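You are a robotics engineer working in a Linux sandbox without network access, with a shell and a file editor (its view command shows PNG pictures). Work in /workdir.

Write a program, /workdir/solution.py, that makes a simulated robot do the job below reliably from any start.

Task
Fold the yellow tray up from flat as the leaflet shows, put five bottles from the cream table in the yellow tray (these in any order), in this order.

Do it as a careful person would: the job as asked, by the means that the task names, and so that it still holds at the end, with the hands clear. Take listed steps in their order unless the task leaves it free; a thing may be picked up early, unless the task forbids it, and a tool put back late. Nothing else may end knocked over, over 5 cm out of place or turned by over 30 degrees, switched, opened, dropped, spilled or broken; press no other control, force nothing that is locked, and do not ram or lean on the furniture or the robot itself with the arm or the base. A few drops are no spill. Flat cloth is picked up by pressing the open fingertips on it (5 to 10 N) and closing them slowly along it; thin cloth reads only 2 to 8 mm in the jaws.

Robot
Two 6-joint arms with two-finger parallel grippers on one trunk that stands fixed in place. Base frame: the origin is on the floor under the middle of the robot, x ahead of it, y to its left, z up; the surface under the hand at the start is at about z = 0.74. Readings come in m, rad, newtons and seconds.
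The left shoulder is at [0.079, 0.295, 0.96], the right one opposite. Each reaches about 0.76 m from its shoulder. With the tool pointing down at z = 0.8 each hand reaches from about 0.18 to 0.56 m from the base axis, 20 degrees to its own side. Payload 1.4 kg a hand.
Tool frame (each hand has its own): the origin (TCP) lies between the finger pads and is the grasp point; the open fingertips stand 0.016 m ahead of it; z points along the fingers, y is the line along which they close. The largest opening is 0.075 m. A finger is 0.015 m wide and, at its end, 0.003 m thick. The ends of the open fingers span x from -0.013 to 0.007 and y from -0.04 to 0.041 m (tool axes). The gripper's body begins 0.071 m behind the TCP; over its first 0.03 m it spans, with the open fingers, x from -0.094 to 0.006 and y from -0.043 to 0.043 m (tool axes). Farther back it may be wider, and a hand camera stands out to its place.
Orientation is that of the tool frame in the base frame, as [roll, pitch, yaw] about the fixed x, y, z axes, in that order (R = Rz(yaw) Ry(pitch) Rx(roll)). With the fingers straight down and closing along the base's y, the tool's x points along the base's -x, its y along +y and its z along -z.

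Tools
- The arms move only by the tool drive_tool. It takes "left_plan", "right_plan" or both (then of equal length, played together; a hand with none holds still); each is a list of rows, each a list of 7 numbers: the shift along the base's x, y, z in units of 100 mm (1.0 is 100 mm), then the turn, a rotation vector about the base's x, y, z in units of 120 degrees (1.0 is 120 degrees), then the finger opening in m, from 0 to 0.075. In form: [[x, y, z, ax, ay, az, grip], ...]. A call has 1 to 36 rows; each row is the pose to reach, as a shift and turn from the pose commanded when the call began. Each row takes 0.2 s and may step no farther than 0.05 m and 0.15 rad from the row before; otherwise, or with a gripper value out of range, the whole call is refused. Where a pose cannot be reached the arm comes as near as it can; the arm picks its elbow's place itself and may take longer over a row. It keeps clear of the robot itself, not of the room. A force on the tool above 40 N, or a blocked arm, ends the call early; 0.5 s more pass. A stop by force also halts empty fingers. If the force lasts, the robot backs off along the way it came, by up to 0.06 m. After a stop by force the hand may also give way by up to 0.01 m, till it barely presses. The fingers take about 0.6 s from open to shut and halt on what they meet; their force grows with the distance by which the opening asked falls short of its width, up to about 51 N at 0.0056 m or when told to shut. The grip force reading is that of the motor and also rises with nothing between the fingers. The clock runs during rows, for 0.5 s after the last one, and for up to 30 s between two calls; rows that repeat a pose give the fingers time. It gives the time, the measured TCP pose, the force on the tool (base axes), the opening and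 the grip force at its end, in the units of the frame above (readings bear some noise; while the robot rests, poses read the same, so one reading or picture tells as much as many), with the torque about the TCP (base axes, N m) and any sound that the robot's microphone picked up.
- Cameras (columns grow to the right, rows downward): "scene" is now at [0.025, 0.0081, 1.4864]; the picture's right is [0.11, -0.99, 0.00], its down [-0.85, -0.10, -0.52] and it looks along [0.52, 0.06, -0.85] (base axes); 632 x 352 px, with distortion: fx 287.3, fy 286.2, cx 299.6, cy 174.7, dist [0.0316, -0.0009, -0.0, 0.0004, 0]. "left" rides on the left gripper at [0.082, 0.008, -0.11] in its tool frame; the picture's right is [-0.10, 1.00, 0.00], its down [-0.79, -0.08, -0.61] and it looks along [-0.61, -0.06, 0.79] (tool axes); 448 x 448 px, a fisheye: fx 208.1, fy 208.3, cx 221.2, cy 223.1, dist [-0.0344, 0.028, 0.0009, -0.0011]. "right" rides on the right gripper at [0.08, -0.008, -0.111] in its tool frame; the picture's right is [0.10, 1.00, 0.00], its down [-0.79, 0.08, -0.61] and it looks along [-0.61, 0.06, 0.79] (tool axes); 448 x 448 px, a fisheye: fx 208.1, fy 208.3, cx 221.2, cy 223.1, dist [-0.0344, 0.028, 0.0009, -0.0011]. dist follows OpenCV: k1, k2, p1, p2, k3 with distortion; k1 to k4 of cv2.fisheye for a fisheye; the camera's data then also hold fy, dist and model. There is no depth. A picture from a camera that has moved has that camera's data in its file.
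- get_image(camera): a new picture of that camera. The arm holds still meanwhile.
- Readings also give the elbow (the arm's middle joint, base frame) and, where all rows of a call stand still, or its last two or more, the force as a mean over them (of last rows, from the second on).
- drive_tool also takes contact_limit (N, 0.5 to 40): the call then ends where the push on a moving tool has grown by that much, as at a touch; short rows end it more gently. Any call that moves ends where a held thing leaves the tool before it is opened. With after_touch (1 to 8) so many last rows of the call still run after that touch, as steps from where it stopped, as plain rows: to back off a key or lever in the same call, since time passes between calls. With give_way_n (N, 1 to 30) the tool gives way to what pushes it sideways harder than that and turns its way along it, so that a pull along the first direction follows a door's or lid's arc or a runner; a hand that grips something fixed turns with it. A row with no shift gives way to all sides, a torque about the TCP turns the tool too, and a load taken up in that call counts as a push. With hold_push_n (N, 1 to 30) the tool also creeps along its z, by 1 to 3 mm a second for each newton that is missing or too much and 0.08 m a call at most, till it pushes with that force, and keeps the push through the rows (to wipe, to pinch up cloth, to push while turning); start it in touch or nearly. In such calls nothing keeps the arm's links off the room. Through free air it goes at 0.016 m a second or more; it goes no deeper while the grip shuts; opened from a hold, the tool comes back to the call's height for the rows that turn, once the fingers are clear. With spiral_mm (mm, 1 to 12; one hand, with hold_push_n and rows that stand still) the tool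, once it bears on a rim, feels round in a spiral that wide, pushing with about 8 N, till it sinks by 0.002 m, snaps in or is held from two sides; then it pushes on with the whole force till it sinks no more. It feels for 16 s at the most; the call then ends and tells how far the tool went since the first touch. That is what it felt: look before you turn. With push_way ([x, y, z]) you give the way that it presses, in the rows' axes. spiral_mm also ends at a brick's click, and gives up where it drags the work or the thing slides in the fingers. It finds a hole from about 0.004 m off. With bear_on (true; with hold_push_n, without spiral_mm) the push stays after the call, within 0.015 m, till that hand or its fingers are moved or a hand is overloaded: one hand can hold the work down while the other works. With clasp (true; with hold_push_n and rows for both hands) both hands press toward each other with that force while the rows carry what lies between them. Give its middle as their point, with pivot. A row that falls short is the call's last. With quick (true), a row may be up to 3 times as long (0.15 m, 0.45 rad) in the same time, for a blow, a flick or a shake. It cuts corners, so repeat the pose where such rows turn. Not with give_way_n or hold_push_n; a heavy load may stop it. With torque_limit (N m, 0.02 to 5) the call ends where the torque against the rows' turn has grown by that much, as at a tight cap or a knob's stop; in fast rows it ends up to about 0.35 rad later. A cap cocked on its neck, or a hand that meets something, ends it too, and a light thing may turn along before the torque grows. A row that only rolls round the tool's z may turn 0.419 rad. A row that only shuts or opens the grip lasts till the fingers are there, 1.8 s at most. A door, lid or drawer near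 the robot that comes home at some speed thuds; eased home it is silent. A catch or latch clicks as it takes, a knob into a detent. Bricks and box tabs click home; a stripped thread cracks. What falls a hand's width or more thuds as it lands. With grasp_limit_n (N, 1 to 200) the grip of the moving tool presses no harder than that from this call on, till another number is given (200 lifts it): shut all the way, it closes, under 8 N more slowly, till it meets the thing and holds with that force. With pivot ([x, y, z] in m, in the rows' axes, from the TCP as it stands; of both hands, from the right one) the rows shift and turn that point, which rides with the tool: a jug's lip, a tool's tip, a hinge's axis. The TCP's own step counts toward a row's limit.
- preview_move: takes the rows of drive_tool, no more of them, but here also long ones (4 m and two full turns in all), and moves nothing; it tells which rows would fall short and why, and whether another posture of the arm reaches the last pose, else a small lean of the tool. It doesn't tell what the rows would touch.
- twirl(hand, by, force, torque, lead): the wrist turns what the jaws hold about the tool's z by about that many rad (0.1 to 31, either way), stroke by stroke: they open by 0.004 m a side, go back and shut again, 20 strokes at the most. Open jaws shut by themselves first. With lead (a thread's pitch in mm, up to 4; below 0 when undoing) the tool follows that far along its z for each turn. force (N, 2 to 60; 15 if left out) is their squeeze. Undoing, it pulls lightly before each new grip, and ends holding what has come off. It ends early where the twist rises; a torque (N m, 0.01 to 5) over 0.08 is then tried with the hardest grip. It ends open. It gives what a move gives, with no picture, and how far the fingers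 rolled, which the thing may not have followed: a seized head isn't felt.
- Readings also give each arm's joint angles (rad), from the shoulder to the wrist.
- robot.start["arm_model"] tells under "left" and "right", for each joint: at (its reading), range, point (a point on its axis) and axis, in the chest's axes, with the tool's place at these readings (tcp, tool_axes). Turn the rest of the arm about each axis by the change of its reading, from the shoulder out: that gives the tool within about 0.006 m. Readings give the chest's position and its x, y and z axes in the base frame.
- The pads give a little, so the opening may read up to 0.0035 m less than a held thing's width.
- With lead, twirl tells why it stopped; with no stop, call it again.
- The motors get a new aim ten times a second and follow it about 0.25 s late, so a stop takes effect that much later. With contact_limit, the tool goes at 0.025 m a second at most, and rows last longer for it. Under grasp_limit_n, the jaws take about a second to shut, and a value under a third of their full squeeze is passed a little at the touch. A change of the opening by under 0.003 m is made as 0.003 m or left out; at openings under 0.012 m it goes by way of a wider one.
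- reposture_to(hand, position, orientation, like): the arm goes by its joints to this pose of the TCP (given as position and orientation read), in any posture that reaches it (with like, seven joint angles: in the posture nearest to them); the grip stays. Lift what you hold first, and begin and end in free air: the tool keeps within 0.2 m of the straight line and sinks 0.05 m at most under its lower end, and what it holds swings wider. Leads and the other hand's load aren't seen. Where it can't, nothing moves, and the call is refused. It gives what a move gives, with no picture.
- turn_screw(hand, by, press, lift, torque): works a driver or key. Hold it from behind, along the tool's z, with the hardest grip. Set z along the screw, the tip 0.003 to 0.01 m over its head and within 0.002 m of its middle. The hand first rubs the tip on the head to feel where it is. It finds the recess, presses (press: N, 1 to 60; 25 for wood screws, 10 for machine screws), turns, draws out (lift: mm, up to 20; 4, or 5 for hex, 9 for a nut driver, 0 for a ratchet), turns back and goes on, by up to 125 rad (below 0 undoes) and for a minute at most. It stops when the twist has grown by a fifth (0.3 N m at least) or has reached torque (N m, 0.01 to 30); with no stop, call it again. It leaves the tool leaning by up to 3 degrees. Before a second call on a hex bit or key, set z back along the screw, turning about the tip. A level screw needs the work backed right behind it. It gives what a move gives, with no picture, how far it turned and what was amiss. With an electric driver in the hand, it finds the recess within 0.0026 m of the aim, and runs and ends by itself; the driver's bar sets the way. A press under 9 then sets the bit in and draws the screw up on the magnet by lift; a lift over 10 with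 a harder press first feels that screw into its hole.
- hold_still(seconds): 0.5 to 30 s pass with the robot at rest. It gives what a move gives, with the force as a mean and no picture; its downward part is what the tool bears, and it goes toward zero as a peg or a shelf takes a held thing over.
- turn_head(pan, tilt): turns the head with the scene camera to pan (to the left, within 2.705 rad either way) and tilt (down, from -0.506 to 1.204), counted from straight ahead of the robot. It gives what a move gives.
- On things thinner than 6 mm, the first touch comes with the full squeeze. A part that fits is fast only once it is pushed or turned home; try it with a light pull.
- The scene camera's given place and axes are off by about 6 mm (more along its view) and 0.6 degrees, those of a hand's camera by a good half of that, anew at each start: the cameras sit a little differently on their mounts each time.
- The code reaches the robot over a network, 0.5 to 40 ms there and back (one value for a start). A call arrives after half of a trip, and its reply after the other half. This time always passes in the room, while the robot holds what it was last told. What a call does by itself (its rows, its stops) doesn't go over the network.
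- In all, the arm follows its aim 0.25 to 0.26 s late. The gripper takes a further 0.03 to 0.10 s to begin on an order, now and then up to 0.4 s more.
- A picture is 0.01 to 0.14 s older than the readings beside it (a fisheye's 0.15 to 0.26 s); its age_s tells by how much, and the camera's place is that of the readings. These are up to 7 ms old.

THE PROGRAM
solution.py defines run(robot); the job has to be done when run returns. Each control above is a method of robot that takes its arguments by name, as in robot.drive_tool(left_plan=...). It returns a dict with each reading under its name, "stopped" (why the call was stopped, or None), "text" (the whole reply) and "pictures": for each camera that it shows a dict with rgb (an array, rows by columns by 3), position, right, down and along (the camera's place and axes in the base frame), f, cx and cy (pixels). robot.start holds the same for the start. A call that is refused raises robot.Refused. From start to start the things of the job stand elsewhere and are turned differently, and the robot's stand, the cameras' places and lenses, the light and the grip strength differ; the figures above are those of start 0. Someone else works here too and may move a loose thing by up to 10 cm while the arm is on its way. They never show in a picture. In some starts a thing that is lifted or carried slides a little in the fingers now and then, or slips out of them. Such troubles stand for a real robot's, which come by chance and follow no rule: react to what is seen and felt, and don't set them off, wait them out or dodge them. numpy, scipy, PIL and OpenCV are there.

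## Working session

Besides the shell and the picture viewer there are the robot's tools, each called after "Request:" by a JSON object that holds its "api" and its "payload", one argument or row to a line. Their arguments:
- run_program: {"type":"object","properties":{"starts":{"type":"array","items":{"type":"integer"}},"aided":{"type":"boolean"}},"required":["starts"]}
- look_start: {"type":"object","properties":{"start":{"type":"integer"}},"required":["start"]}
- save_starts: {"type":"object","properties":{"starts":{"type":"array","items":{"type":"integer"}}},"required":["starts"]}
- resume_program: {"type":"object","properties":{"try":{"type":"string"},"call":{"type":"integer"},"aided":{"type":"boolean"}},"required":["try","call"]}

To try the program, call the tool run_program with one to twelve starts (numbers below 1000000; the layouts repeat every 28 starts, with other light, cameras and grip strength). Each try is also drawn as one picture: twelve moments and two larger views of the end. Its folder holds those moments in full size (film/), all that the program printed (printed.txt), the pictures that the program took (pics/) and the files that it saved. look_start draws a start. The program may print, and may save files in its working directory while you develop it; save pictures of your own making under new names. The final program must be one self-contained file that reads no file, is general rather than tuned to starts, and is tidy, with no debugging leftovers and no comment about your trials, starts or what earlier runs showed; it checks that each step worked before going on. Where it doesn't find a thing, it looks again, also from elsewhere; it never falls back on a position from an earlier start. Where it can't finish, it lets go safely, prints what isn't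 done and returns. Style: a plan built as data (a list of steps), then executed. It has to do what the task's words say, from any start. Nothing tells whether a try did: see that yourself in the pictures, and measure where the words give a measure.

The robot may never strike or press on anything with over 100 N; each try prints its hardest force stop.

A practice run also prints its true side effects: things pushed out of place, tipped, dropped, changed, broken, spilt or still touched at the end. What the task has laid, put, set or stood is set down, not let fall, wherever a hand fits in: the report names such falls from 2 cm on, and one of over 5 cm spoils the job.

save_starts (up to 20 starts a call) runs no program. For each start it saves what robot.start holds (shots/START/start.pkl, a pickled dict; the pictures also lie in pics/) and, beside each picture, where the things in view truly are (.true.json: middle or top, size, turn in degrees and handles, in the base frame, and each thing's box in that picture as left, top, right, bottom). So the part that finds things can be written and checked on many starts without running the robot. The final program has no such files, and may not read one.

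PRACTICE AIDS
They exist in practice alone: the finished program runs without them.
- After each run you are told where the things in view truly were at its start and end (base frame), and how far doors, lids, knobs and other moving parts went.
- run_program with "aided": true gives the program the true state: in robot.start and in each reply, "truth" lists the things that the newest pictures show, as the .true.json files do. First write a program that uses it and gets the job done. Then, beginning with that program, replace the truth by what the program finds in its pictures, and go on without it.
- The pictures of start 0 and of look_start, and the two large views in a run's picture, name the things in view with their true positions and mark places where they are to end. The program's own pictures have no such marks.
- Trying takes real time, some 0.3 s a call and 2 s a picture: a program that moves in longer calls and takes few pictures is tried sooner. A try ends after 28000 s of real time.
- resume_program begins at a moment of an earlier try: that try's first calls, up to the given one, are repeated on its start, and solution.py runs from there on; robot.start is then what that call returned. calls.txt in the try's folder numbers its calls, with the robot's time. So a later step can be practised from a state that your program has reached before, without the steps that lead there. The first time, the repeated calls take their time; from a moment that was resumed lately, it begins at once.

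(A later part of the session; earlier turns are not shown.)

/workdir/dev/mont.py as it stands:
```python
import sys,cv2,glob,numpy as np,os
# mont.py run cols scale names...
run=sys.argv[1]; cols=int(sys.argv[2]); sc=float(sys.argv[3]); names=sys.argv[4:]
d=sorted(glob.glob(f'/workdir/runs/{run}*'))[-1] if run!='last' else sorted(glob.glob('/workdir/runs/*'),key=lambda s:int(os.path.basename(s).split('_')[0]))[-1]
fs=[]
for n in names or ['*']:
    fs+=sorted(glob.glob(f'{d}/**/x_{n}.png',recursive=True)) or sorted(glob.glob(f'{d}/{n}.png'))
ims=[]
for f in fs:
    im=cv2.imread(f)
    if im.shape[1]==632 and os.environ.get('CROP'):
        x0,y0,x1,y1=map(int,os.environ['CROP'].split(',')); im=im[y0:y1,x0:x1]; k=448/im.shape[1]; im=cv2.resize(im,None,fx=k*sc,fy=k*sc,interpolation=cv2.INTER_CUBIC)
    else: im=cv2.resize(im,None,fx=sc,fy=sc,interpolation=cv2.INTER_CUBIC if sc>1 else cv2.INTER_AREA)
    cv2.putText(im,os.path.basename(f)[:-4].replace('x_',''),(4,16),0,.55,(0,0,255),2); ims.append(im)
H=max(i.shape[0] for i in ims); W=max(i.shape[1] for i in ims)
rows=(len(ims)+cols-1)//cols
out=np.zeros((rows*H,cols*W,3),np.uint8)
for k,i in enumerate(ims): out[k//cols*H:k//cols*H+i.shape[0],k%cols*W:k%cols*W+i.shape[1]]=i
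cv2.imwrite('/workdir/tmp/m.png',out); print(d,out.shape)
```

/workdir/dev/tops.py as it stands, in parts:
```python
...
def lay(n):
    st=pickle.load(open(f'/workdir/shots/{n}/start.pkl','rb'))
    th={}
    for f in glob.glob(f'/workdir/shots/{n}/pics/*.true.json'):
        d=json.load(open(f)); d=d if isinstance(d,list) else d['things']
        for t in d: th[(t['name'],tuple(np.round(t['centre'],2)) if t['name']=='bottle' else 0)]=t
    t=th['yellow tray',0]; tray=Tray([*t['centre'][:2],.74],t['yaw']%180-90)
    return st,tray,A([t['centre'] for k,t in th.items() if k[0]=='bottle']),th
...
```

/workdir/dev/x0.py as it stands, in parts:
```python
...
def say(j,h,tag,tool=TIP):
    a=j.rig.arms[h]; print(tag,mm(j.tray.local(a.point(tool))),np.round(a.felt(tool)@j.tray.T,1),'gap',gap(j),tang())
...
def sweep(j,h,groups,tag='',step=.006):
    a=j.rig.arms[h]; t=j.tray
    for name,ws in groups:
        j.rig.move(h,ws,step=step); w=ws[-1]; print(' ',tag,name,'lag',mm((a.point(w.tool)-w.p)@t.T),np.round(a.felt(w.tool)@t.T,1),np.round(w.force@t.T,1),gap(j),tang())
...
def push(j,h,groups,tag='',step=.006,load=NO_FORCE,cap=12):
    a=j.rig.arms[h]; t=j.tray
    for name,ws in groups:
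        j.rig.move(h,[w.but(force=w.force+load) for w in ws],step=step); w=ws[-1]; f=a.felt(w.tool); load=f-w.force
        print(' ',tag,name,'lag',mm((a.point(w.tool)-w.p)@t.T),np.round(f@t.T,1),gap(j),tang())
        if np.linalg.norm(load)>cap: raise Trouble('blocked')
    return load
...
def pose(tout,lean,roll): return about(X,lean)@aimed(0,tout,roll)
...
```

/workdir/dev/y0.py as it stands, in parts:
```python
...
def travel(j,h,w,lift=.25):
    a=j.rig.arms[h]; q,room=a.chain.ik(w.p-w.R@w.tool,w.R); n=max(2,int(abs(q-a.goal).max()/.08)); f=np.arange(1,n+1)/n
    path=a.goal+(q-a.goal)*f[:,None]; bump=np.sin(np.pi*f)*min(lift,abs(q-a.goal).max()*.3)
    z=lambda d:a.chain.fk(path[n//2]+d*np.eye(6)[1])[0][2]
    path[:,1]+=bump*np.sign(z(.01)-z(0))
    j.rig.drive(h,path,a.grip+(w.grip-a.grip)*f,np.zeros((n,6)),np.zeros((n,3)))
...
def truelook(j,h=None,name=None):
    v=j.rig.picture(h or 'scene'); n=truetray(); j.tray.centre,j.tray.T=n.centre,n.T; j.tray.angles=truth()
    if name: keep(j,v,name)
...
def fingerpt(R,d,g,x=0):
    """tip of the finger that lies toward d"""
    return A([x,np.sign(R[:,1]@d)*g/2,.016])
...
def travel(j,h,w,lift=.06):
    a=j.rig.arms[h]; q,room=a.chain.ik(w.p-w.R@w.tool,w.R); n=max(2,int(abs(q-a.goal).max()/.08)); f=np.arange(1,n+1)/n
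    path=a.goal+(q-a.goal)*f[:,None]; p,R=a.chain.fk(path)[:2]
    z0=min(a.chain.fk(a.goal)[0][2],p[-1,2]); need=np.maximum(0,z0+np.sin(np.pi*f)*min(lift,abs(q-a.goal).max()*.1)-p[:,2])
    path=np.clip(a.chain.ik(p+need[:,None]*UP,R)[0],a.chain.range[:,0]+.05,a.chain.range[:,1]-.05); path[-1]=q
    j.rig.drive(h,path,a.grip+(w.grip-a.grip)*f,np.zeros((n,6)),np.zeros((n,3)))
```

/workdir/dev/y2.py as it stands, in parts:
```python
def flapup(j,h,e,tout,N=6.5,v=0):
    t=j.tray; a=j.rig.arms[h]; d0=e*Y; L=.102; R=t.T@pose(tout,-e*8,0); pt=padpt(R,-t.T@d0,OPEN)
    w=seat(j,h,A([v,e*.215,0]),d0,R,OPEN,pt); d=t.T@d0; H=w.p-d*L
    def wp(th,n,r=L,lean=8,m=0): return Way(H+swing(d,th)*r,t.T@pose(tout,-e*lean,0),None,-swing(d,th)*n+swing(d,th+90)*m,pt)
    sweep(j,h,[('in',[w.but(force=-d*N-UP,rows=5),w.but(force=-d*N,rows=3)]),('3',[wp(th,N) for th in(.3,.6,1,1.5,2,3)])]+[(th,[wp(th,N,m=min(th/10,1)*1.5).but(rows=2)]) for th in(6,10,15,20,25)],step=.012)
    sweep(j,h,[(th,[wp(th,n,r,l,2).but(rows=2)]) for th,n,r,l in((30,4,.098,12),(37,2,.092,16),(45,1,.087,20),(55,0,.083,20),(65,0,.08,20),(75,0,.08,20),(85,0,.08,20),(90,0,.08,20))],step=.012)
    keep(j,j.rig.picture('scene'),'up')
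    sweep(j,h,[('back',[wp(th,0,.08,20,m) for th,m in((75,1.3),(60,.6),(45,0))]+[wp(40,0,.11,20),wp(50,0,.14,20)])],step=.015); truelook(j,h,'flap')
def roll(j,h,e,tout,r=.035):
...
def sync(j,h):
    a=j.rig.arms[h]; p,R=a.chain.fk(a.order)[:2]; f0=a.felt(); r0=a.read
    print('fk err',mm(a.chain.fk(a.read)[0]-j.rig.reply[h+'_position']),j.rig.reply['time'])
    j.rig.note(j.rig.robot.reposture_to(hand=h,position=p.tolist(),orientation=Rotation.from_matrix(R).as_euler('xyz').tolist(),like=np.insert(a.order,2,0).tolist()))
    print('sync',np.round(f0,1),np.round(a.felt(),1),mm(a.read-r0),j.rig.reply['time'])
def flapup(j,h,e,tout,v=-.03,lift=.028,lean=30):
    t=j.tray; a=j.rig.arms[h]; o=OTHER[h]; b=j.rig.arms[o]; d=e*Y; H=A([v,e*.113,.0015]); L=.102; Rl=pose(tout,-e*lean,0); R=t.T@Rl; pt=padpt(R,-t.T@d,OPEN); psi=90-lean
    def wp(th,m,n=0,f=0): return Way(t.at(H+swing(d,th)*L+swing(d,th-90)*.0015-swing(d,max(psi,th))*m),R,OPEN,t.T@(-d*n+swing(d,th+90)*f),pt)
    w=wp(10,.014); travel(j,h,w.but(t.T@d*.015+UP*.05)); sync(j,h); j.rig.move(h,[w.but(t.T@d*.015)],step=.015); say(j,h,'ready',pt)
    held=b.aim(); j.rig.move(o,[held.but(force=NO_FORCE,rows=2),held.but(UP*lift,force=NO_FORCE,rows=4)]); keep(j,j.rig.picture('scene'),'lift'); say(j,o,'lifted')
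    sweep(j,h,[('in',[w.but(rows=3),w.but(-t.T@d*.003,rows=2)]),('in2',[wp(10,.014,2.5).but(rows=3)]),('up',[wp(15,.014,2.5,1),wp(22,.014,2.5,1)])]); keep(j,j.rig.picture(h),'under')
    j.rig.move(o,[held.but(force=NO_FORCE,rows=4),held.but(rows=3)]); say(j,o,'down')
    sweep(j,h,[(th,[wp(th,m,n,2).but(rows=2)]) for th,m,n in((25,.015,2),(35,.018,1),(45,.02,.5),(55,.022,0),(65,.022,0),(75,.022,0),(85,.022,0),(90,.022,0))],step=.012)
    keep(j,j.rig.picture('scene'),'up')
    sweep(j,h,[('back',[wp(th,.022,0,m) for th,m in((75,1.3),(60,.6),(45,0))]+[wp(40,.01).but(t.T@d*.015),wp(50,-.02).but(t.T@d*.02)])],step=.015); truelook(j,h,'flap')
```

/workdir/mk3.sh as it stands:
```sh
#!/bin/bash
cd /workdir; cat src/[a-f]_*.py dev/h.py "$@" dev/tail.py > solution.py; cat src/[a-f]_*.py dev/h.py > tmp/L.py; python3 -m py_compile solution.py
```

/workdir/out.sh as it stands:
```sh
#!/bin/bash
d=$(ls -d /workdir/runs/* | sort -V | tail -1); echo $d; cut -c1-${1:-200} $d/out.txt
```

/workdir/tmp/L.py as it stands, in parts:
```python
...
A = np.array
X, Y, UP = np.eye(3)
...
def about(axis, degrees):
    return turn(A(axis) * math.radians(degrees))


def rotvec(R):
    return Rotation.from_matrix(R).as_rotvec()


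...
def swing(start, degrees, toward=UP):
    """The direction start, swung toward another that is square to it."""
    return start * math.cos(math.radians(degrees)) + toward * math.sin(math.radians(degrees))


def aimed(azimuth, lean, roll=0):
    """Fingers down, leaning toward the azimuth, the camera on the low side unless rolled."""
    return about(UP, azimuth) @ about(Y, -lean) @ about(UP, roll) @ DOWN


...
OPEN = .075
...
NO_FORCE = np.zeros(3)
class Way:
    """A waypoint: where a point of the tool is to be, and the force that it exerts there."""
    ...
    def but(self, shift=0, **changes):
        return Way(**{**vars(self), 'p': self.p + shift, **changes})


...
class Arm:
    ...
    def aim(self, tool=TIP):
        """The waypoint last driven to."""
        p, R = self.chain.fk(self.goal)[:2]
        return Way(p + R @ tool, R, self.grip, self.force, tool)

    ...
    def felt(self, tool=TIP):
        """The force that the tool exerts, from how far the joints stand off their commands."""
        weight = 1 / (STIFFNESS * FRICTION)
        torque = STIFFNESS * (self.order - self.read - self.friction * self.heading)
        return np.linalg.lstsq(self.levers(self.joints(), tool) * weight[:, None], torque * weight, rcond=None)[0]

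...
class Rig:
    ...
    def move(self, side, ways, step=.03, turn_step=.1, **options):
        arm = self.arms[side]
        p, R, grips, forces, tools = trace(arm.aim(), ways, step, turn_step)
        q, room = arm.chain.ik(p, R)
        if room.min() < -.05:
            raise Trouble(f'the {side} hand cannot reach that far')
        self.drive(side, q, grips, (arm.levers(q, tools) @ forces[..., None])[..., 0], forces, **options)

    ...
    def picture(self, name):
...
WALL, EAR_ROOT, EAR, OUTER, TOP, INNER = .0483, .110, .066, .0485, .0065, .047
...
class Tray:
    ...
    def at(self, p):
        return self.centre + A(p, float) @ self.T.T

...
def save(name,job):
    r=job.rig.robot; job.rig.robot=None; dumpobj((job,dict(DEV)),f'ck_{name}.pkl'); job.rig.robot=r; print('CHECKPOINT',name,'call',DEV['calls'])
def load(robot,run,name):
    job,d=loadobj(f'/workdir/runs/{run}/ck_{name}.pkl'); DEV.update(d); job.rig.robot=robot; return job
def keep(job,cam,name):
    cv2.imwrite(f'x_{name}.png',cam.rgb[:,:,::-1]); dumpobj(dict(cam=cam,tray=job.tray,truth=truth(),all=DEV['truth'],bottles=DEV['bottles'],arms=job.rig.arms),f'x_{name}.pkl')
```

```bash
cd /workdir; ./out.sh 260| sed 's/ e+-=-1 e--=1//; s/ t-=1//'; CROP=200,90,400,230 python3 dev/mont.py last 3 .8
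```

```text
/workdir/runs/060_start19
fk err [ 0.1  0.  -0. ] 290.0
sync [-0.2 -0.1 -0.4] [-0.1 -0.  -0.2] [0. 0. 2. 2. 0. 0.] 290.7
ready [-16.  217.1  15.4] [-0.9 -0.  -2.2] gap 156 w+=78 w-=87 e++=93 e-+=90
lifted [-72.  -61.   26.8] [-0.9 -0.4  2.4] gap 160 w+=78 w-=79 e++=93 e-+=90 o+=-1
   in lag [11.9  5.9  2.6] [-0.8 -2.3 -2.2] [0. 0. 0.] 153 w+=78 w-=85 e++=93 e-+=90 o+=-2
   in2 lag [11.9 -3.2  4.9] [-0.6 -2.9 -1.7] [ 0.  -2.5  0. ] 150 w+=78 w-=84 e++=93 e-+=90
   up lag [  6.1 -11.9   6.7] [-0.4 -0.4  1.8] [ 0.  -2.9  0.9] 134 w+=78 w-=82 e++=93 e-+=90 o+=2
down [-70.3 -63.    4.5] [ -0.5   0.1 -11. ] gap 126 w+=78 w-=87 e++=93 e-+=90 o+=1
   25 lag [  6.1 -13.9   8.5] [-0.3 -0.2  1.3] [ 0.  -2.8  1.8] 123 w+=78 w-=87 e++=93 e-+=90 o+=1
   35 lag [  4.  -11.9   7.6] [-0.2  0.1  0.5] [ 0.  -2.1  1.6] 114 w+=78 w-=87 e++=93 e-+=90 o+=1
   45 lag [  2.5 -12.2   7.6] [0.2 0.1 0.2] [-0.  -1.9  1.4] 101 w+=78 w-=87 e++=93 e-+=90 o+=1
   55 lag [  2.  -10.3   7.6] [ 0.1 -0.  -0.1] [ 0.  -1.6  1.1] 90 w+=78 w-=87 e++=93 e-+=90 o+=1
   65 lag [  1.6 -10.8   7.1] [-0.1  0.5  1.2] [-0.  -1.8  0.8] 76 w+=78 w-=87 e++=93 e-+=90 o+=1
   75 lag [  1.9 -11.    5.6] [ 0.1 -0.   0.1] [-0.  -1.9  0.5] 63 w+=78 w-=87 e++=93 e-+=90 o+=1
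   85 lag [  0.8 -10.5   4.5] [-0.   0.4  0.8] [ 0.  -2.   0.2] 50 w+=78 w-=87 e++=93 e-+=90 o+=1
   90 lag [ -1.6 -10.2   3.6] [-0.   0.9  2. ] [-0. -2.  0.] 43 w+=78 w-=87 e++=93 e-+=90 o+=1
   back lag [ 0.2  0.4 -0.3] [ 0.1 -0.4 -0.9] [0. 0. 0.] 147 w+=78 w-=87 e++=93 e-+=90 o+=1
CHECKPOINT flap call 197
Traceback (most recent call last):
  File "solution.py", line 1010, in run
    try: _run(Spy(robot))
         ~~~~^^^^^^^^^^^^
  File "solution.py", line 1005, in run
    flapup(j,'left',1,10); save('flap',j); roll(j,'left',1,10)
                                           ~~~~^^^^^^^^^^^^^^^
  File "solution.py", line 984, in roll
    assert th0>20; w=up(th0); travel(j,h,w.but(t.T@d*.02+UP*.03)); j.rig.move(h,[w.but(t.T@d*.012)])
           ^^^^^^
AssertionError

cpu 0 s
/workdir/runs/060_start19 (716, 1074, 3)
```

View /workdir/tmp/m.png

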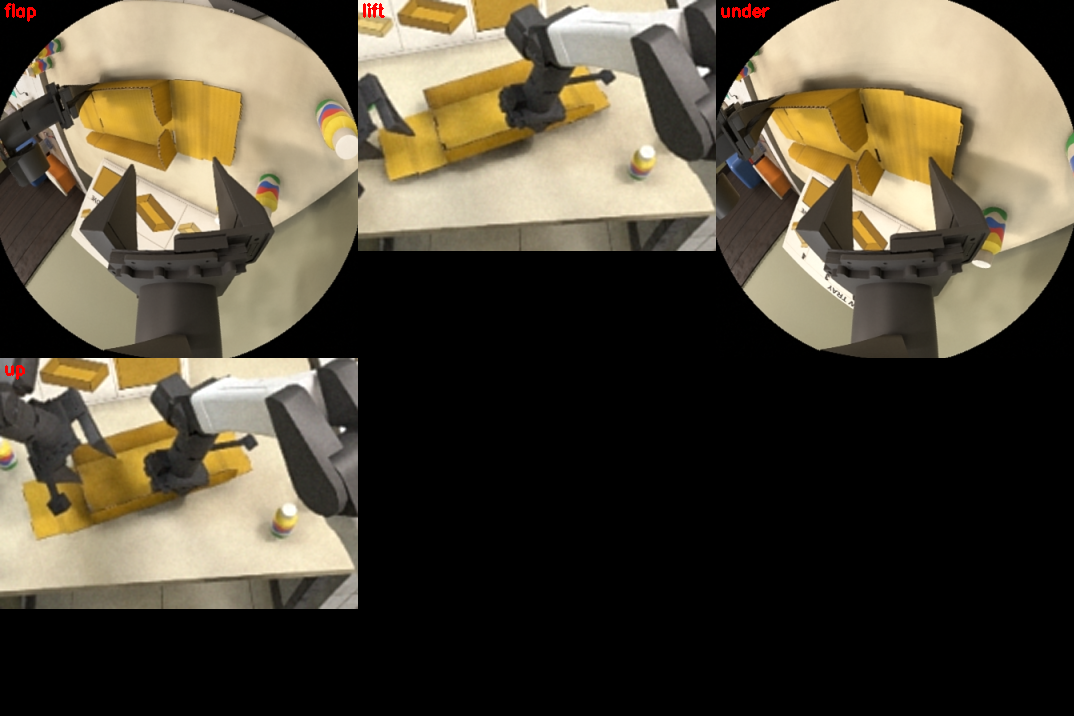

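```bash
cd /workdir; cat >> dev/y2.py <<'EOF'
def shift_bottle(j,h,p,q,az=0,lean=15):
    a=j.rig.arms[h]; R=aimed(az,lean); O=np.zeros(3); w=Way([*p,.78],R,OPEN,tool=O)
    travel(j,h,w.but(UP*.09)); sync(j,h); j.rig.move(h,[w],step=.02); keep(j,j.rig.picture(h),'bottle'); j.rig.move(h,[w.but(grip=.02,rows=5)],grasp_limit_n=20); print('w',a.width)
    v=Way([*q,.78],R,.02,tool=O); j.rig.move(h,[w.but(UP*.015,grip=.02),v.but(UP*.015),v,v.but(grip=OPEN,rows=4),v.but(UP*.09,grip=OPEN)],step=.015,grasp_limit_n=200)
EOF
python3 - <<'EOF'
s=open('/workdir/dev/y2.py').read()
s=s.replace("travel(j,h,w.but(t.T@d*.015+UP*.05)); sync(j,h); j.rig.move(h,[w.but(t.T@d*.015)],step=.015)","travel(j,h,w.but(t.T@d*.025+UP*.05)); j.rig.move(h,[w.but(t.T@d*.025)],step=.015)")
open('/workdir/dev/y2.py','w').write(s)
EOF
cat > dev/y1.py <<'EOF'
def run(robot):
    j=load(robot,'057_start19','ears'); t=j.tray; truelook(j)
    shift_bottle(j,'left',[.46,.326],[.46,.44]); shift_bottle(j,'left',[.341,.332],[.35,.44],lean=5); save('clear',j)
    flapup(j,'left',1,10); save('flap',j); roll(j,'left',1,10)
EOF
./mk3.sh dev/x0.py dev/x1.py dev/y0.py dev/y2.py dev/y1.py
```

```text
(no output)
```

Request:
{"api": "resume_program", "payload": {
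  "try": "057_start19",
  "call": 154,
  "aided": true
}}

```text
start 19: the program ran to its end; ended at 291 s after 13 calls; force stops 0; side effects: stall tray is still touched; stall tray back is still touched; sand bottle is still touched; picture: runs/061_start19/film.png
truly, at the start (base frame, m): yellow tray middle [0.431, 0.049, 0.741], turned 98.0 degrees; bottle middle [0.46, 0.326, 0.778], turned -20.0 degrees; yellow tray inside top [0.427, 0.049, 0.743], turned 98.0 degrees; bottle middle [0.596, 0.3, 0.778], turned 58.0 degrees; bottle middle [0.374, -0.218, 0.778], turned 150.0 degrees; bottle middle [0.341, 0.332, 0.778], turned -94.0 degrees; bottle middle [0.428, -0.296, 0.778], turned -58.0 degrees; yellow tray left back ear middle [0.359, -0.103, 0.741], turned to 0.0 degrees (shut 90.0, open 0.0); yellow tray right back ear middle [0.321, 0.176, 0.741], turned to 0.0 degrees (shut 90.0, open 0.0); yellow tray right wall top middle [0.408, 0.212, 0.741], turned to 0.0 degrees (shut 90.0, open 0.0); yellow tray right inner wall middle [0.405, 0.239, 0.741], turned to 0.0 degrees (shut 90.0, open 0.0); yellow tray right outer wall middle [0.412, 0.185, 0.741], turned to 0.0 degrees (shut 90.0, open 0.0); yellow tray back wall middle [0.338, 0.036, 0.741], turned to 0.0 degrees (shut 90.0, open 0.0); yellow tray left outer wall middle [0.449, -0.087, 0.741], turned to 0.0 degrees (shut 90.0, open 0.0); yellow tray left wall top middle [0.453, -0.114, 0.741], turned to 0.0 degrees (shut 90.0, open 0.0); yellow tray left inner wall middle [0.457, -0.141, 0.741], turned to 0.0 degrees (shut 90.0, open 0.0)
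truly, at the end (base frame, m): yellow tray middle [0.497, 0.043, 0.742], turned 107.0 degrees; bottle middle [0.557, 0.295, 0.778], turned 45.0 degrees; yellow tray inside top [0.493, 0.042, 0.744], turned 107.0 degrees; bottle middle [0.467, 0.392, 0.778], turned -18.0 degrees; bottle middle [0.345, 0.394, 0.798], turned -103.0 degrees; bottle middle [0.374, -0.218, 0.778], turned 150.0 degrees; yellow tray back wall middle [0.431, 0.023, 0.766], turned to 88.4 degrees (shut 90.0, open 0.0); yellow tray left back ear middle [0.472, -0.111, 0.765], turned to 0.8 degrees (shut 90.0, open 0.0); yellow tray left outer wall middle [0.538, -0.088, 0.742], turned to 0.4 degrees (shut 90.0, open 0.0); yellow tray left wall top middle [0.546, -0.114, 0.742], turned to 0.8 degrees (shut 90.0, open 0.0); yellow tray left inner wall middle [0.554, -0.14, 0.742], turned to 0.0 degrees (shut 90.0, open 0.0); yellow tray front wall middle [0.568, 0.065, 0.765], turned to 77.6 degrees (shut 90.0, open 0.0); yellow tray left front ear middle [0.61, -0.069, 0.764], turned to -1.0 degrees (shut 90.0, open 0.0); yellow tray right back ear middle [0.428, 0.137, 0.766], turned to 90.0 degrees (shut 90.0, open 0.0); yellow tray right inner wall middle [0.441, 0.227, 0.743], turned to 0.8 degrees (shut 90.0, open 0.0); yellow tray right front ear middle [0.508, 0.16, 0.771], turned to 93.1 degrees (shut 90.0, open 0.0)
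truly, parts that move: yellow tray left back ear turns from 90 (shut) to 0 (open) degrees: 0 at the start, 0 to 0.8 on the way, 0.8 at the end; yellow tray right back ear turns from 90 (shut) to 0 (open) degrees: 0 at the start, 0 to 90 on the way, 90 at the end; yellow tray right wall top turns from 90 (shut) to 0 (open) degrees: 0 at the start, 0 to 0 on the way, 0 at the end; yellow tray right inner wall turns from 90 (shut) to 0 (open) degrees: 0 at the start, 0 to 0.8 on the way, 0.8 at the end; yellow tray right outer wall turns from 90 (shut) to 0 (open) degrees: 0 at the start, 0 to 0.2 on the way, 0.2 at the end; yellow tray back wall turns from 90 (shut) to 0 (open) degrees: 0 at the start, 0 to 88.9 on the way, 88.4 at the end; yellow tray left outer wall turns from 90 (shut) to 0 (open) degrees: 0 at the start, 0 to 0.4 on the way, 0.4 at the end; yellow tray left wall top turns from 90 (shut) to 0 (open) degrees: 0 at the start, 0 to 0.8 on the way, 0.8 at the end
```

```bash
cd /workdir; ./out.sh 260| sed 's/ e+-=-1 e--=1//; s/ t-=1//'; CROP=200,90,400,230 python3 dev/mont.py last 3 .8
```

```text
/workdir/runs/061_start19
fk err [0.5 0.2 0.6] 270.2
sync [-0.9  0.6  3. ] [-0.3  0.1  1.5] [-9.  4. -7. 12.  5.  0.] 271.0
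w 0.0372
   note: 161 ['the left forearm leant on something, up to 23 N']
   note: 162 ['the left forearm leant on something, up to 14 N']
fk err [-0.2  0.1 -0.2] 282.9
sync [-0.2  0.   0.9] [-0.2  0.   0.9] [0. 0. 0. 0. 0. 0.] 283.7
w 0.0372
   note: 167 ['the left forearm leant on something, up to 33 N', 'stopped in row 11 (left hand): the arm was blocked; the commanded pose is now the measured one']
e 1009, in run
    shift_bottle(j,'left',[.46,.326],[.46,.44]); shift_bottle(j,'left',[.341,.332],[.35,.44],lean=5); save('clear',j)
                                                 ~~~~~~~~~~~~^^^^^^^^^^^^^^^^^^^^^^^^^^^^^^^^^^^^^^^
  File "solution.py", line 1006, in shift_bottle
    v=Way([*q,.78],R,.02,tool=O); j.rig.move(h,[w.but(UP*.015,grip=.02),v.but(UP*.015),v,v.but(grip=OPEN,rows=4),v.but(UP*.09,grip=OPEN)],step=.015,grasp_limit_n=200)
                                  ~~~~~~~~~~^^^^^^^^^^^^^^^^^^^^^^^^^^^^^^^^^^^^^^^^^^^^^^^^^^^^^^^^^^^^^^^^^^^^^^^^^^^^^^^^^^^^^^^^^^^^^^^^^^^^^^^^^^^^^^^^^^^^^^^^^^
  File "solution.py", line 326, in move
    self.drive(side, q, grips, (arm.levers(q, tools) @ forces[..., None])[..., 0], forces, **options)
    ~~~~~~~~~~^^^^^^^^^^^^^^^^^^^^^^^^^^^^^^^^^^^^^^^^^^^^^^^^^^^^^^^^^^^^^^^^^^^^^^^^^^^^^^^^^^^^^^^
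  File "solution.py", line 356, in drive
    raise Trouble(f'the {side} arm was stopped: {stop}')
<run_path>.Trouble: the left arm was stopped: stopped in row 11 (left hand): the arm was blocked; the commanded pose is now the measured one

cpu 0 s
/workdir/runs/061_start19 (358, 1074, 3)
```

```bash
cd /workdir
python3 dev/tops.py 19 0 8 9 14 22; python3 - <<'EOF'
import sys
sys.argv=['x']
exec(open('/workdir/dev/tops.py').read().split("if __name__")[0])
for n in range(28):
    st,t,b,th=lay(n); yaw=np.degrees(rotvec(t.T)[2]); rel=b[:,:2]-t.centre[:2]; o=np.argsort(-rel[:,1])
    print(n,np.round(t.centre[:2],2),round(yaw),' '.join('(%d,%d)'%tuple(np.round(r*100)) for r in rel[o]))
EOF
```

```text
0 [0.45 0.11] 28 (-1,31) (-6,24) (17,23) (-7,-31) (5,-31)
1 [0.39 0.16] -16 (6,35) (-2,34) (-6,27) (1,-25) (-6,-29)
2 [0.45 0.09] 11 (7,32) (1,30) (7,25) (5,-27) (20,-31)
3 [0.41 0.19] -24 (10,31) (-9,26) (0,24) (2,-28) (-4,-33)
4 [0.42 0.15] -6 (2,30) (11,28) (-7,27) (-6,-25) (19,-27)
5 [0.38 0.14] 3 (8,28) (24,27) (0,27) (2,-25) (24,-31)
6 [0.49 0.13] -27 (-1,24) (11,23) (-12,22) (-1,-31) (-13,-35)
7 [0.38 0.15] -13 (4,30) (-6,29) (13,26) (17,-22) (0,-31)
8 [0.46 0.03] -3 (4,32) (16,32) (-5,25) (-3,-25) (20,-29)
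9 [0.54 0.06] 23 (-2,26) (8,24) (-12,23) (13,-22) (-4,-31)
10 [0.44 0.21] 19 (2,30) (-6,29) (20,19) (-1,-34) (9,-35)
11 [0.44 0.02] -17 (4,39) (-3,34) (-11,27) (-4,-23) (15,-24)
12 [0.44 0.17] 12 (-2,28) (7,27) (-12,23) (9,-31) (-4,-35)
13 [0.46 0.14] 3 (2,31) (-12,26) (7,24) (10,-27) (-3,-29)
14 [0.54 0.08] 11 (4,32) (12,32) (-4,25) (15,-27) (0,-28)
15 [0.51 0.03] 5 (-10,33) (-4,30) (9,28) (-17,-26) (0,-30)
16 [0.48 0.25] -6 (-14,25) (9,23) (-11,18) (-12,-30) (10,-33)
17 [0.44 0.19] 27 (3,24) (16,22) (-10,22) (4,-36) (-6,-36)
18 [0.46 0.15] 14 (-6,29) (4,27) (15,24) (-5,-31) (7,-34)
19 [0.43 0.05] 8 (-9,28) (3,28) (16,25) (-6,-27) (0,-34)
20 [0.52 0.17] 6 (-3,32) (-9,26) (21,23) (-12,-21) (12,-24)
21 [0.53 0.03] 21 (6,28) (-1,28) (-9,27) (-6,-28) (4,-31)
22 [0.51 0.08] 8 (-11,32) (-4,28) (6,22) (7,-24) (-6,-26)
23 [0.55 0.25] -27 (-2,24) (9,22) (-10,22) (13,-22) (-7,-34)
24 [0.45 0.14] -11 (6,32) (-6,27) (22,22) (-4,-31) (9,-33)
25 [0.54 0.22] 23 (-3,28) (14,25) (12,18) (-6,-28) (7,-31)
26 [0.53 0.19] 10 (-1,29) (14,26) (-12,24) (14,-20) (-9,-26)
27 [0.52 0.02] -15 (4,30) (11,27) (-7,24) (19,-21) (-5,-26)
```

View /workdir/tmp/m.png

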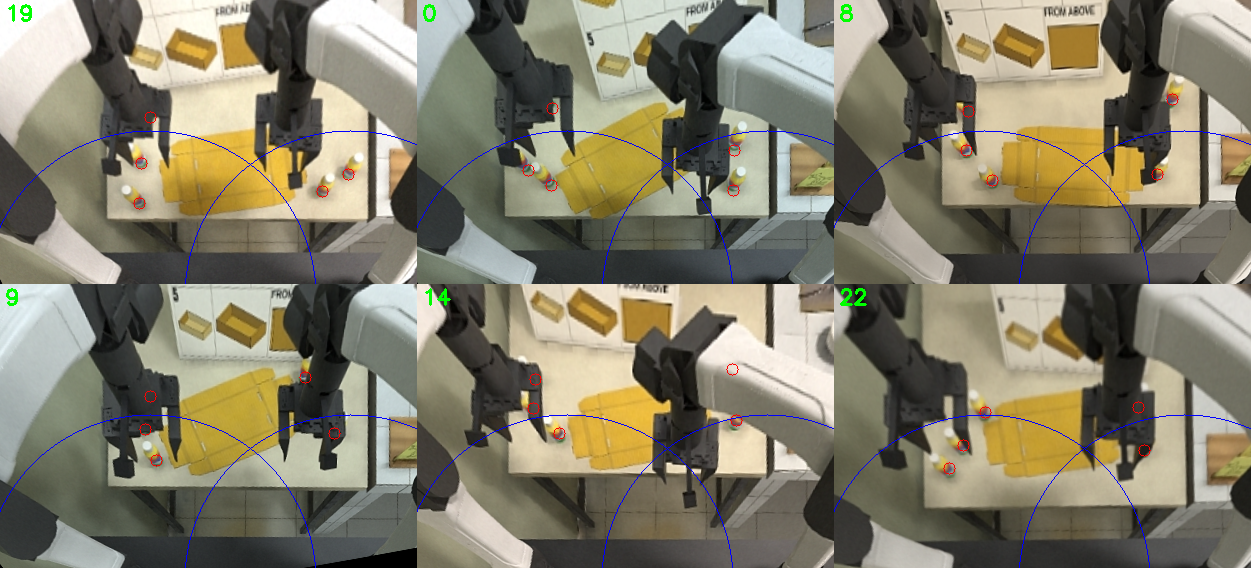

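```bash
cd /workdir; cat >> dev/y2.py <<'EOF'
def slide(j,o,dx,dy,dyaw=0):
    b=j.rig.arms[o]; t=j.tray; held=b.aim(); Q=about(UP,dyaw); w=held.but(p=t.centre+[dx,dy,0]+Q@(held.p-t.centre),R=Q@held.R)
    j.rig.move(o,[held.but(force=NO_FORCE,rows=2),held.but(UP*.004,force=NO_FORCE),w.but(UP*.004,force=NO_FORCE),w.but(force=NO_FORCE,rows=2),w.but(rows=3)],step=.015); truelook(j); say(j,o,'slid'); print(t.centre)
EOF
cat > dev/y1.py <<'EOF'
def run(robot):
    j=load(robot,'057_start19','ears'); t=j.tray; truelook(j)
    j.rig.move('left',[j.rig.arms['left'].aim().but(UP*.03+Y*.05)]); sync(j,'left'); slide(j,'right',-.04,-.05); save('clear',j)
    flapup(j,'left',1,10); save('flap',j); roll(j,'left',1,10)
EOF
./mk3.sh dev/x0.py dev/x1.py dev/y0.py dev/y2.py dev/y1.py
```

```text
(no output)
```

Request:
{"api": "resume_program", "payload": {
  "try": "057_start19",
  "call": 154,
  "aided": true
}}

```text
start 19: the program ran to its end; ended at 316 s after 52 calls; force stops 0; side effects: stall tray is still touched; stall tray back is still touched; stall tray right inner is still touched; picture: runs/062_start19/film.png
truly, at the start (base frame, m): yellow tray middle [0.431, 0.049, 0.741], turned 98.0 degrees; bottle middle [0.46, 0.326, 0.778], turned -20.0 degrees; yellow tray inside top [0.427, 0.049, 0.743], turned 98.0 degrees; bottle middle [0.596, 0.3, 0.778], turned 58.0 degrees; bottle middle [0.374, -0.218, 0.778], turned 150.0 degrees; bottle middle [0.341, 0.332, 0.778], turned -94.0 degrees; bottle middle [0.428, -0.296, 0.778], turned -58.0 degrees; yellow tray left back ear middle [0.359, -0.103, 0.741], turned to 0.0 degrees (shut 90.0, open 0.0); yellow tray right back ear middle [0.321, 0.176, 0.741], turned to 0.0 degrees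 (shut 90.0, open 0.0); yellow tray right wall top middle [0.408, 0.212, 0.741], turned to 0.0 degrees (shut 90.0, open 0.0); yellow tray right inner wall middle [0.405, 0.239, 0.741], turned to 0.0 degrees (shut 90.0, open 0.0); yellow tray right outer wall middle [0.412, 0.185, 0.741], turned to 0.0 degrees (shut 90.0, open 0.0); yellow tray back wall middle [0.338, 0.036, 0.741], turned to 0.0 degrees (shut 90.0, open 0.0); yellow tray left outer wall middle [0.449, -0.087, 0.741], turned to 0.0 degrees (shut 90.0, open 0.0); yellow tray left wall top middle [0.453, -0.114, 0.741], turned to 0.0 degrees (shut 90.0, open 0.0); yellow tray left inner wall middle [0.457, -0.141, 0.741], turned to 0.0 degrees (shut 90.0, open 0.0)
truly, at the end (base frame, m): yellow tray middle [0.464, -0.013, 0.741], turned 107.0 degrees; bottle middle [0.557, 0.295, 0.778], turned 45.0 degrees; yellow tray inside top [0.46, -0.014, 0.743], turned 107.0 degrees; bottle middle [0.341, 0.332, 0.778], turned -94.0 degrees; bottle middle [0.374, -0.218, 0.778], turned 150.0 degrees; bottle middle [0.428, -0.296, 0.778], turned -58.0 degrees; bottle middle [0.46, 0.326, 0.778], turned -20.0 degrees; yellow tray right wall top middle [0.431, 0.092, 0.789], turned to 98.6 degrees (shut 90.0, open 0.0); yellow tray right outer wall middle [0.43, 0.095, 0.766], turned to 89.7 degrees (shut 90.0, open 0.0); yellow tray right inner wall middle [0.437, 0.072, 0.773], turned to 32.6 degrees (shut 90.0, open 0.0); yellow tray right back ear middle [0.393, 0.079, 0.766], turned to 91.4 degrees (shut 90.0, open 0.0); yellow tray back wall middle [0.396, -0.034, 0.766], turned to 87.0 degrees (shut 90.0, open 0.0); yellow tray left back ear middle [0.438, -0.168, 0.764], turned to 0.8 degrees (shut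 90.0, open 0.0); yellow tray left outer wall middle [0.504, -0.145, 0.742], turned to 0.4 degrees (shut 90.0, open 0.0); yellow tray left wall top middle [0.512, -0.171, 0.742], turned to 0.7 degrees (shut 90.0, open 0.0); yellow tray front wall middle [0.53, 0.007, 0.766], turned to 87.5 degrees (shut 90.0, open 0.0)
truly, parts that move: yellow tray left back ear turns from 90 (shut) to 0 (open) degrees: 0 at the start, 0 to 0.8 on the way, 0.8 at the end; yellow tray right back ear turns from 90 (shut) to 0 (open) degrees: 0 at the start, 0 to 107.1 on the way, 91.4 at the end; yellow tray right wall top turns from 90 (shut) to 0 (open) degrees: 0 at the start, 0 to 98.6 on the way, 98.6 at the end; yellow tray right inner wall turns from 90 (shut) to 0 (open) degrees: 0 at the start, 0 to 32.6 on the way, 32.6 at the end; yellow tray right outer wall turns from 90 (shut) to 0 (open) degrees: 0 at the start, 0 to 91.2 on the way, 89.7 at the end; yellow tray back wall turns from 90 (shut) to 0 (open) degrees: 0 at the start, 0 to 88.9 on the way, 87 at the end; yellow tray left outer wall turns from 90 (shut) to 0 (open) degrees: 0 at the start, 0 to 0.4 on the way, 0.4 at the end; yellow tray left wall top turns from 90 (shut) to 0 (open) degrees: 0 at the start, 0 to 0.8 on the way, 0.7 at the end
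```

```bash
cd /workdir; ./out.sh 260| sed 's/ e+-=-1 e--=1//; s/ t-=1//'; CROP=200,90,400,230 python3 dev/mont.py last 3 .8
```

```text
/workdir/runs/062_start19
fk err [ 0.6 -0.4  0.4] 267.0
sync [ 0.5  0.6 -3.8] [ 0.4  0.5 -0.2] [ -2. -12.  23.   0.   3.   0.] 267.8
slid [-70.6 -62.    4.1] [ -0.9  -0.3 -10.2] gap 145 w+=78 w-=86 e++=93 e-+=90 i+=1
[ 0.463 -0.005  0.74 ]
CHECKPOINT clear call 159
ready [-31.1 232.    4.4] [0.  0.1 0.1] gap 171 w+=78 w-=86 e++=93 e-+=90 i+=1
lifted [-76.1 -64.6  31.7] [-1.  -0.3  3. ] gap 176 w+=78 w-=75 e++=93 e-+=90 i+=1
   in lag [-0.4  6.1 -2.9] [-0.3 -0.8  1. ] [0. 0. 0.] 153 w+=78 w-=75 e++=93 e-+=90
   in2 lag [ 0.6 -2.3 -1.7] [-0.4 -0.7  3.3] [ 0.  -2.5  0. ] 151 w+=78 w-=75 e++=93 e-+=90
   up lag [ 6.7 -2.9  2.5] [-0.7 -2.5  0.3] [ 0.  -2.9  0.9] 148 w+=78 w-=76 e++=93 e-+=90 o+=11 t+=7 i+=6
down [-74.6 -67.4   3.9] [ -0.6   0.4 -10.9] gap 138 w+=78 w-=87 e++=93 e-+=90 o+=17 t+=8 i+=7
   25 lag [ 4.8 -5.5  3.5] [-0.4 -1.8  2. ] [ 0.  -2.8  1.8] 134 w+=78 w-=87 e++=93 e-+=90 o+=19 t+=10 i+=8
   35 lag [ 4.5 -4.3  3.5] [-0.3 -1.9  0.4] [ 0.  -2.1  1.6] 124 w+=78 w-=87 e++=93 e-+=90 o+=28 t+=10 i+=8
   45 lag [ 4.8 -3.4  4. ] [-0.4 -1.8  0.3] [-0.  -1.9  1.4] 113 w+=78 w-=87 e++=93 e-+=90 o+=38 t+=10 i+=8
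   55 lag [4.4 1.5 1.7] [-0.4 -2.5 -0.3] [ 0.  -1.6  1.1] 104 w+=78 w-=87 e++=93 e-+=90 o+=47 t+=8 i+=6
   65 lag [ 3.7 -4.   6.1] [-0. -2. -1.] [-0.  -1.8  0.8] 86 w+=78 w-=87 e++=93 e-+=90 o+=62 t+=8 i+=6
   75 lag [ 3.2 -4.6  3.2] [-0.3 -1.3  0. ] [-0.  -1.9  0.5] 72 w+=78 w-=87 e++=93 e-+=90 o+=71 t+=7 i+=6
   85 lag [ 3.1 -4.2  2.3] [-0.2 -1.5 -0.4] [ 0.  -2.   0.2] 60 w+=78 w-=87 e++=93 e-+=90 o+=81 t+=7 i+=6
   90 lag [ 2.6 -5.4  2. ] [-0.3 -0.9  0.5] [-0. -2.  0.] 52 w+=78 w-=87 e++=93 e-+=90 o+=87 t+=7 i+=6
   back lag [-0.4 -0.2 -0.6] [-0.   0.4  0.9] [0. 0. 0.] 149 w+=78 w-=87 e++=93 e-+=90 o+=41 t+=1 i+=1
CHECKPOINT flap call 179
   41.0 lag [-0.7  1.1 -2.8] [ 0.1 -0.3 -0.1] 193 w+=78 w-=87 e++=93 e-+=90 o+=43 t+=2 i+=2
   51.0 lag [-1.9  0.1 -1.2] [0.1 0.1 0.3] 177 w+=78 w-=87 e++=93 e-+=90 o+=53 t+=2 i+=2
   61.0 lag [-1.7  2.8 -2.4] [0.  0.1 0.9] 166 w+=78 w-=87 e++=93 e-+=90 o+=61 t+=2 i+=2
   70.0 lag [-0.3  1.1  0.5] [ 0.1 -0.5  0.2] 151 w+=78 w-=87 e++=93 e-+=90 o+=70 t+=3 i+=3
   80.0 lag [-0.1  1.2 -0.7] [ 0.1 -0.7  0.3] 133 w+=78 w-=87 e++=93 e-+=90 o+=80 t+=4 i+=3
   90.0 lag [ 0.3  1.8 -0.9] [-0.1 -0.8  0.8] 114 w+=78 w-=87 e++=93 e-+=90 o+=90 t+=4 i+=3
   10 lag [-0.1  3.9  0.1] [-0.1 -1.5  0.3] 108 w+=78 w-=87 e++=93 e-+=90 o+=91 t+=8 i+=6
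   20 lag [-0.3  5.5 -0.6] [ 0.  -2.8 -1.4] 101 w+=78 w-=87 e++=93 e-+=92 o+=91 t+=12 i+=10
   30 lag [ 0.2  2.5 -1.6] [ 0.  -3.4 -1.9] 91 w+=78 w-=87 e++=93 e-+=101 o+=91 t+=23 i+=12
   40 lag [ 0.2  2.5 -2.5] [-0.1 -3.7 -1.7] 83 w+=78 w-=87 e++=94 e-+=106 o+=91 t+=34 i+=12
   50 lag [-1.1 -2.9 -0.5] [-0.1 -2.9 -0.6] 72 w+=78 w-=87 e++=96 e-+=107 o+=91 t+=46 i+=11
   60 lag [-0.6 -6.9  2.6] [ 0.3 -2.3 -1.3] 63 w+=78 w-=87 e++=98 e-+=107 o+=91 t+=52 i+=11
   70 lag [-0.5 -6.4  2.8] [ 0.5 -1.3 -1.2] 58 w+=78 w-=87 e++=99 e-+=107 o+=91 t+=58 i+=12
   80 lag [-0.4 -4.3  5.9] [ 0.7 -0.8 -1.1] 55 w+=78 w-=87 e++=99 e-+=107 o+=91 t+=58 i+=16
   90 lag [ 0.  -4.3  4.5] [ 1.1 -1.  -3.5] 51 w+=78 w-=87 e++=99 e-+=104 o+=91 t+=67 i+=16
CHECKPOINT over call 199
   100 lag [ 1.4 -5.   0.9] [ 0.9 -0.  -2.4] 50 w+=78 w-=87 e++=99 e-+=102 o+=91 t+=81 i+=16
   110 lag [ 2.5 -4.6  2.4] [ 0.8  0.4 -2.8] 52 w+=78 w-=87 e++=98 e-+=99 o+=91 t+=87 i+=17
   120 lag [ 1.7 -3.7 -1.5] [ 0.3  1.6 -0.3] 55 w+=78 w-=87 e++=94 e-+=93 o+=90 t+=98 i+=20
   130 lag [ 1.  -6.1  2.7] [ 0.4  2.1 -1.1] 55 w+=78 w-=87 e++=94 e-+=92 o+=90 t+=98 i+=22
   140 lag [ 1.  -4.8  0.6] [ 0.3  2.8 -0.6] 61 w+=78 w-=87 e++=92 e-+=92 o+=90 t+=99 i+=33
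cpu 1 s
/workdir/runs/062_start19 (1074, 1074, 3)
```

```bash
cd /workdir; cat >> dev/y2.py <<'EOF'
def latch(j,h,e,tout,r=.035):
    t=j.tray; a=j.rig.arms[h]; d=e*Y; C=A([0,e*.110,.051]); Rl=pose(tout,0,0)
    def over(ph,m):
        p=C+swing(UP,ph,-d)*r+swing(d,ph)*.0052; g=.1145+m-p@d
        return Way(t.at(p),t.T@Rl,g,tool=fingerpt(Rl,-d,g))
    l=push(j,h,[(ph,[over(ph,m).but(rows=2)]) for ph,m in((140,.012),(145,.004),(152,0),(160,0),(170,0),(180,0))],load=a.felt(over(140,0).tool),cap=16)
    w=Way(t.at([0,e*.110,.017]),t.T@Rl,.002,rows=4); sweep(j,h,[('squeeze',[w,w.but(rows=3)])]); print('w',a.width,j.rig.clicks); keep(j,j.rig.picture(h),'sq')
    j.rig.move(h,[w.but(grip=.04),w.but(UP*.07,grip=.04)]); truelook(j,h,'latched'); keep(j,j.rig.picture('scene'),'latched_s'); say(j,h,'done')
EOF
cat > dev/y1.py <<'EOF'
def run(robot):
    j=load(robot,'062_start19','flap'); t=j.tray
    roll(j,'left',1,10); latch(j,'left',1,10); save('end1',j)
EOF
./mk3.sh dev/x0.py dev/x1.py dev/y0.py dev/y2.py dev/y1.py
```

```text
(no output)
```

Request:
{"api": "resume_program", "payload": {
  "try": "062_start19",
  "call": 179,
  "aided": true
}}

```text
start 19: the program ran to its end; ended at 326 s after 38 calls; force stops 0; side effects: stall tray is still touched; stall tray back is still touched; picture: runs/063_start19/film.png
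truly, at the start (base frame, m): yellow tray middle [0.431, 0.049, 0.741], turned 98.0 degrees; bottle middle [0.46, 0.326, 0.778], turned -20.0 degrees; yellow tray inside top [0.427, 0.049, 0.743], turned 98.0 degrees; bottle middle [0.596, 0.3, 0.778], turned 58.0 degrees; bottle middle [0.374, -0.218, 0.778], turned 150.0 degrees; bottle middle [0.341, 0.332, 0.778], turned -94.0 degrees; bottle middle [0.428, -0.296, 0.778], turned -58.0 degrees; yellow tray left back ear middle [0.359, -0.103, 0.741], turned to 0.0 degrees (shut 90.0, open 0.0); yellow tray right back ear middle [0.321, 0.176, 0.741], turned to 0.0 degrees (shut 90.0, open 0.0); yellow tray right wall top middle [0.408, 0.212, 0.741], turned to 0.0 degrees (shut 90.0, open 0.0); yellow tray right inner wall middle [0.405, 0.239, 0.741], turned to 0.0 degrees (shut 90.0, open 0.0); yellow tray right outer wall middle [0.412, 0.185, 0.741], turned to 0.0 degrees (shut 90.0, open 0.0); yellow tray back wall middle [0.338, 0.036, 0.741], turned to 0.0 degrees (shut 90.0, open 0.0); yellow tray left outer wall middle [0.449, -0.087, 0.741], turned to 0.0 degrees (shut 90.0, open 0.0); yellow tray left wall top middle [0.453, -0.114, 0.741], turned to 0.0 degrees (shut 90.0, open 0.0); yellow tray left inner wall middle [0.457, -0.141, 0.741], turned to 0.0 degrees (shut 90.0, open 0.0)
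truly, at the end (base frame, m): yellow tray middle [0.464, -0.013, 0.741], turned 107.0 degrees; bottle middle [0.557, 0.295, 0.778], turned 45.0 degrees; yellow tray inside top [0.46, -0.015, 0.743], turned 107.0 degrees; bottle middle [0.341, 0.332, 0.778], turned -94.0 degrees; bottle middle [0.374, -0.218, 0.778], turned 150.0 degrees; bottle middle [0.428, -0.296, 0.778], turned -58.0 degrees; bottle middle [0.46, 0.326, 0.778], turned -20.0 degrees; yellow tray right wall top middle [0.432, 0.092, 0.791], turned to 70.0 degrees (shut 90.0, open 0.0); yellow tray back wall middle [0.397, -0.034, 0.766], turned to 87.0 degrees (shut 90.0, open 0.0); yellow tray left back ear middle [0.438, -0.168, 0.764], turned to 0.8 degrees (shut 90.0, open 0.0); yellow tray right inner wall middle [0.433, 0.088, 0.768], turned to 106.2 degrees (shut 90.0, open 0.0); yellow tray right outer wall middle [0.431, 0.095, 0.766], turned to 89.5 degrees (shut 90.0, open 0.0); yellow tray right front ear middle [0.471, 0.104, 0.767], turned to 89.5 degrees (shut 90.0, open 0.0); yellow tray right back ear middle [0.394, 0.08, 0.766], turned to 89.6 degrees (shut 90.0, open 0.0); yellow tray left outer wall middle [0.504, -0.145, 0.742], turned to 0.4 degrees (shut 90.0, open 0.0); yellow tray left wall top middle [0.512, -0.171, 0.742], turned to 0.7 degrees (shut 90.0, open 0.0)
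truly, parts that move: yellow tray left back ear turns from 90 (shut) to 0 (open) degrees: 0 at the start, 0 to 0.8 on the way, 0.8 at the end; yellow tray right back ear turns from 90 (shut) to 0 (open) degrees: 0 at the start, 0 to 106.8 on the way, 89.6 at the end; yellow tray right wall top turns from 90 (shut) to 0 (open) degrees: 0 at the start, 0 to 98.4 on the way, 70 at the end; yellow tray right inner wall turns from 90 (shut) to 0 (open) degrees: 0 at the start, 0 to 110.8 on the way, 106.2 at the end; yellow tray right outer wall turns from 90 (shut) to 0 (open) degrees: 0 at the start, 0 to 91.3 on the way, 89.5 at the end; yellow tray back wall turns from 90 (shut) to 0 (open) degrees: 0 at the start, 0 to 88.9 on the way, 87 at the end; yellow tray left outer wall turns from 90 (shut) to 0 (open) degrees: 0 at the start, 0 to 0.4 on the way, 0.4 at the end; yellow tray left wall top turns from 90 (shut) to 0 (open) degrees: 0 at the start, 0 to 0.8 on the way, 0.7 at the end
```

```bash
cd /workdir; ./out.sh 260| sed 's/ e+-=-1 e--=1//; s/ t-=1//' | tail -n 18; CROP=220,110,420,250 python3 dev/mont.py last 3 .9 r180 h180 h230 sq latched latched_s
```

```text
   90 lag [ 0.9 -5.3  0.3] [ 0.8  0.3 -2.2] 50 w+=78 w-=87 e++=99 e-+=100 o+=91 t+=70 i+=19
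CHECKPOINT over call 199
   100 lag [ 2.2 -5.2  1.3] [ 0.6  1.  -1.9] 50 w+=78 w-=87 e++=99 e-+=97 o+=91 t+=77 i+=21
   110 lag [ 2.1 -5.5  3.4] [ 0.5  1.7 -2. ] 51 w+=78 w-=87 e++=98 e-+=91 o+=91 t+=82 i+=21
   120 lag [ 1.2 -2.7  0.4] [ 0.1  2.4 -0.5] 55 w+=78 w-=87 e++=89 e-+=89 o+=87 t+=96 i+=21
   130 lag [ 0.4 -4.3  3.3] [ 0.1  2.8 -0.5] 56 w+=78 w-=87 e++=89 e-+=89 o+=88 t+=98 i+=23
   140 lag [ 0.1 -3.5  1.8] [ 0.1  3.1 -0.3] 61 w+=78 w-=87 e++=89 e-+=89 o+=88 t+=98 i+=32
   140 lag [0.2 5.6 1.1] [ 0.1  2.  -2.2] 66 w+=78 w-=87 e++=89 e-+=89 o+=88 t+=98 i+=37
   145 lag [1.6 4.9 1.1] [-0.2  1.1 -3. ] 64 w+=78 w-=87 e++=89 e-+=89 o+=88 t+=98 i+=41
   152 lag [-1.7  7.5  1.8] [-0.  -0.3 -5.1] 63 w+=78 w-=87 e++=90 e-+=90 o+=90 t+=98 i+=54
   160 lag [-0.3  2.   4.9] [ 0.2 -1.1 -8.1] 62 w+=78 w-=87 e++=90 e-+=90 o+=90 t+=98 i+=59
   170 lag [-0.7  0.2  5.3] [  0.7  -1.5 -10.6] 65 w+=78 w-=87 e++=90 e-+=90 o+=90 t+=86 i+=76
   180 lag [-2.1 -1.2  5.1] [  1.2  -1.4 -11.8] 67 w+=78 w-=87 e++=91 e-+=91 o+=90 t+=74 i+=95
   squeeze lag [-1.   1.   5.6] [ 0.5 -0.2 -1.7] [0. 0. 0.] 69 w+=78 w-=87 e++=90 e-+=90 o+=90 t+=69 i+=111
w 0.0084 0
done [ -1.6 113.1  84. ] [ 0.1 -0.1  0.6] gap 74 w+=78 w-=87 e++=90 e-+=90 o+=90 t+=70 i+=106
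CHECKPOINT end1 call 217
cpu 0 s
/workdir/runs/063_start19 (806, 1209, 3)
```

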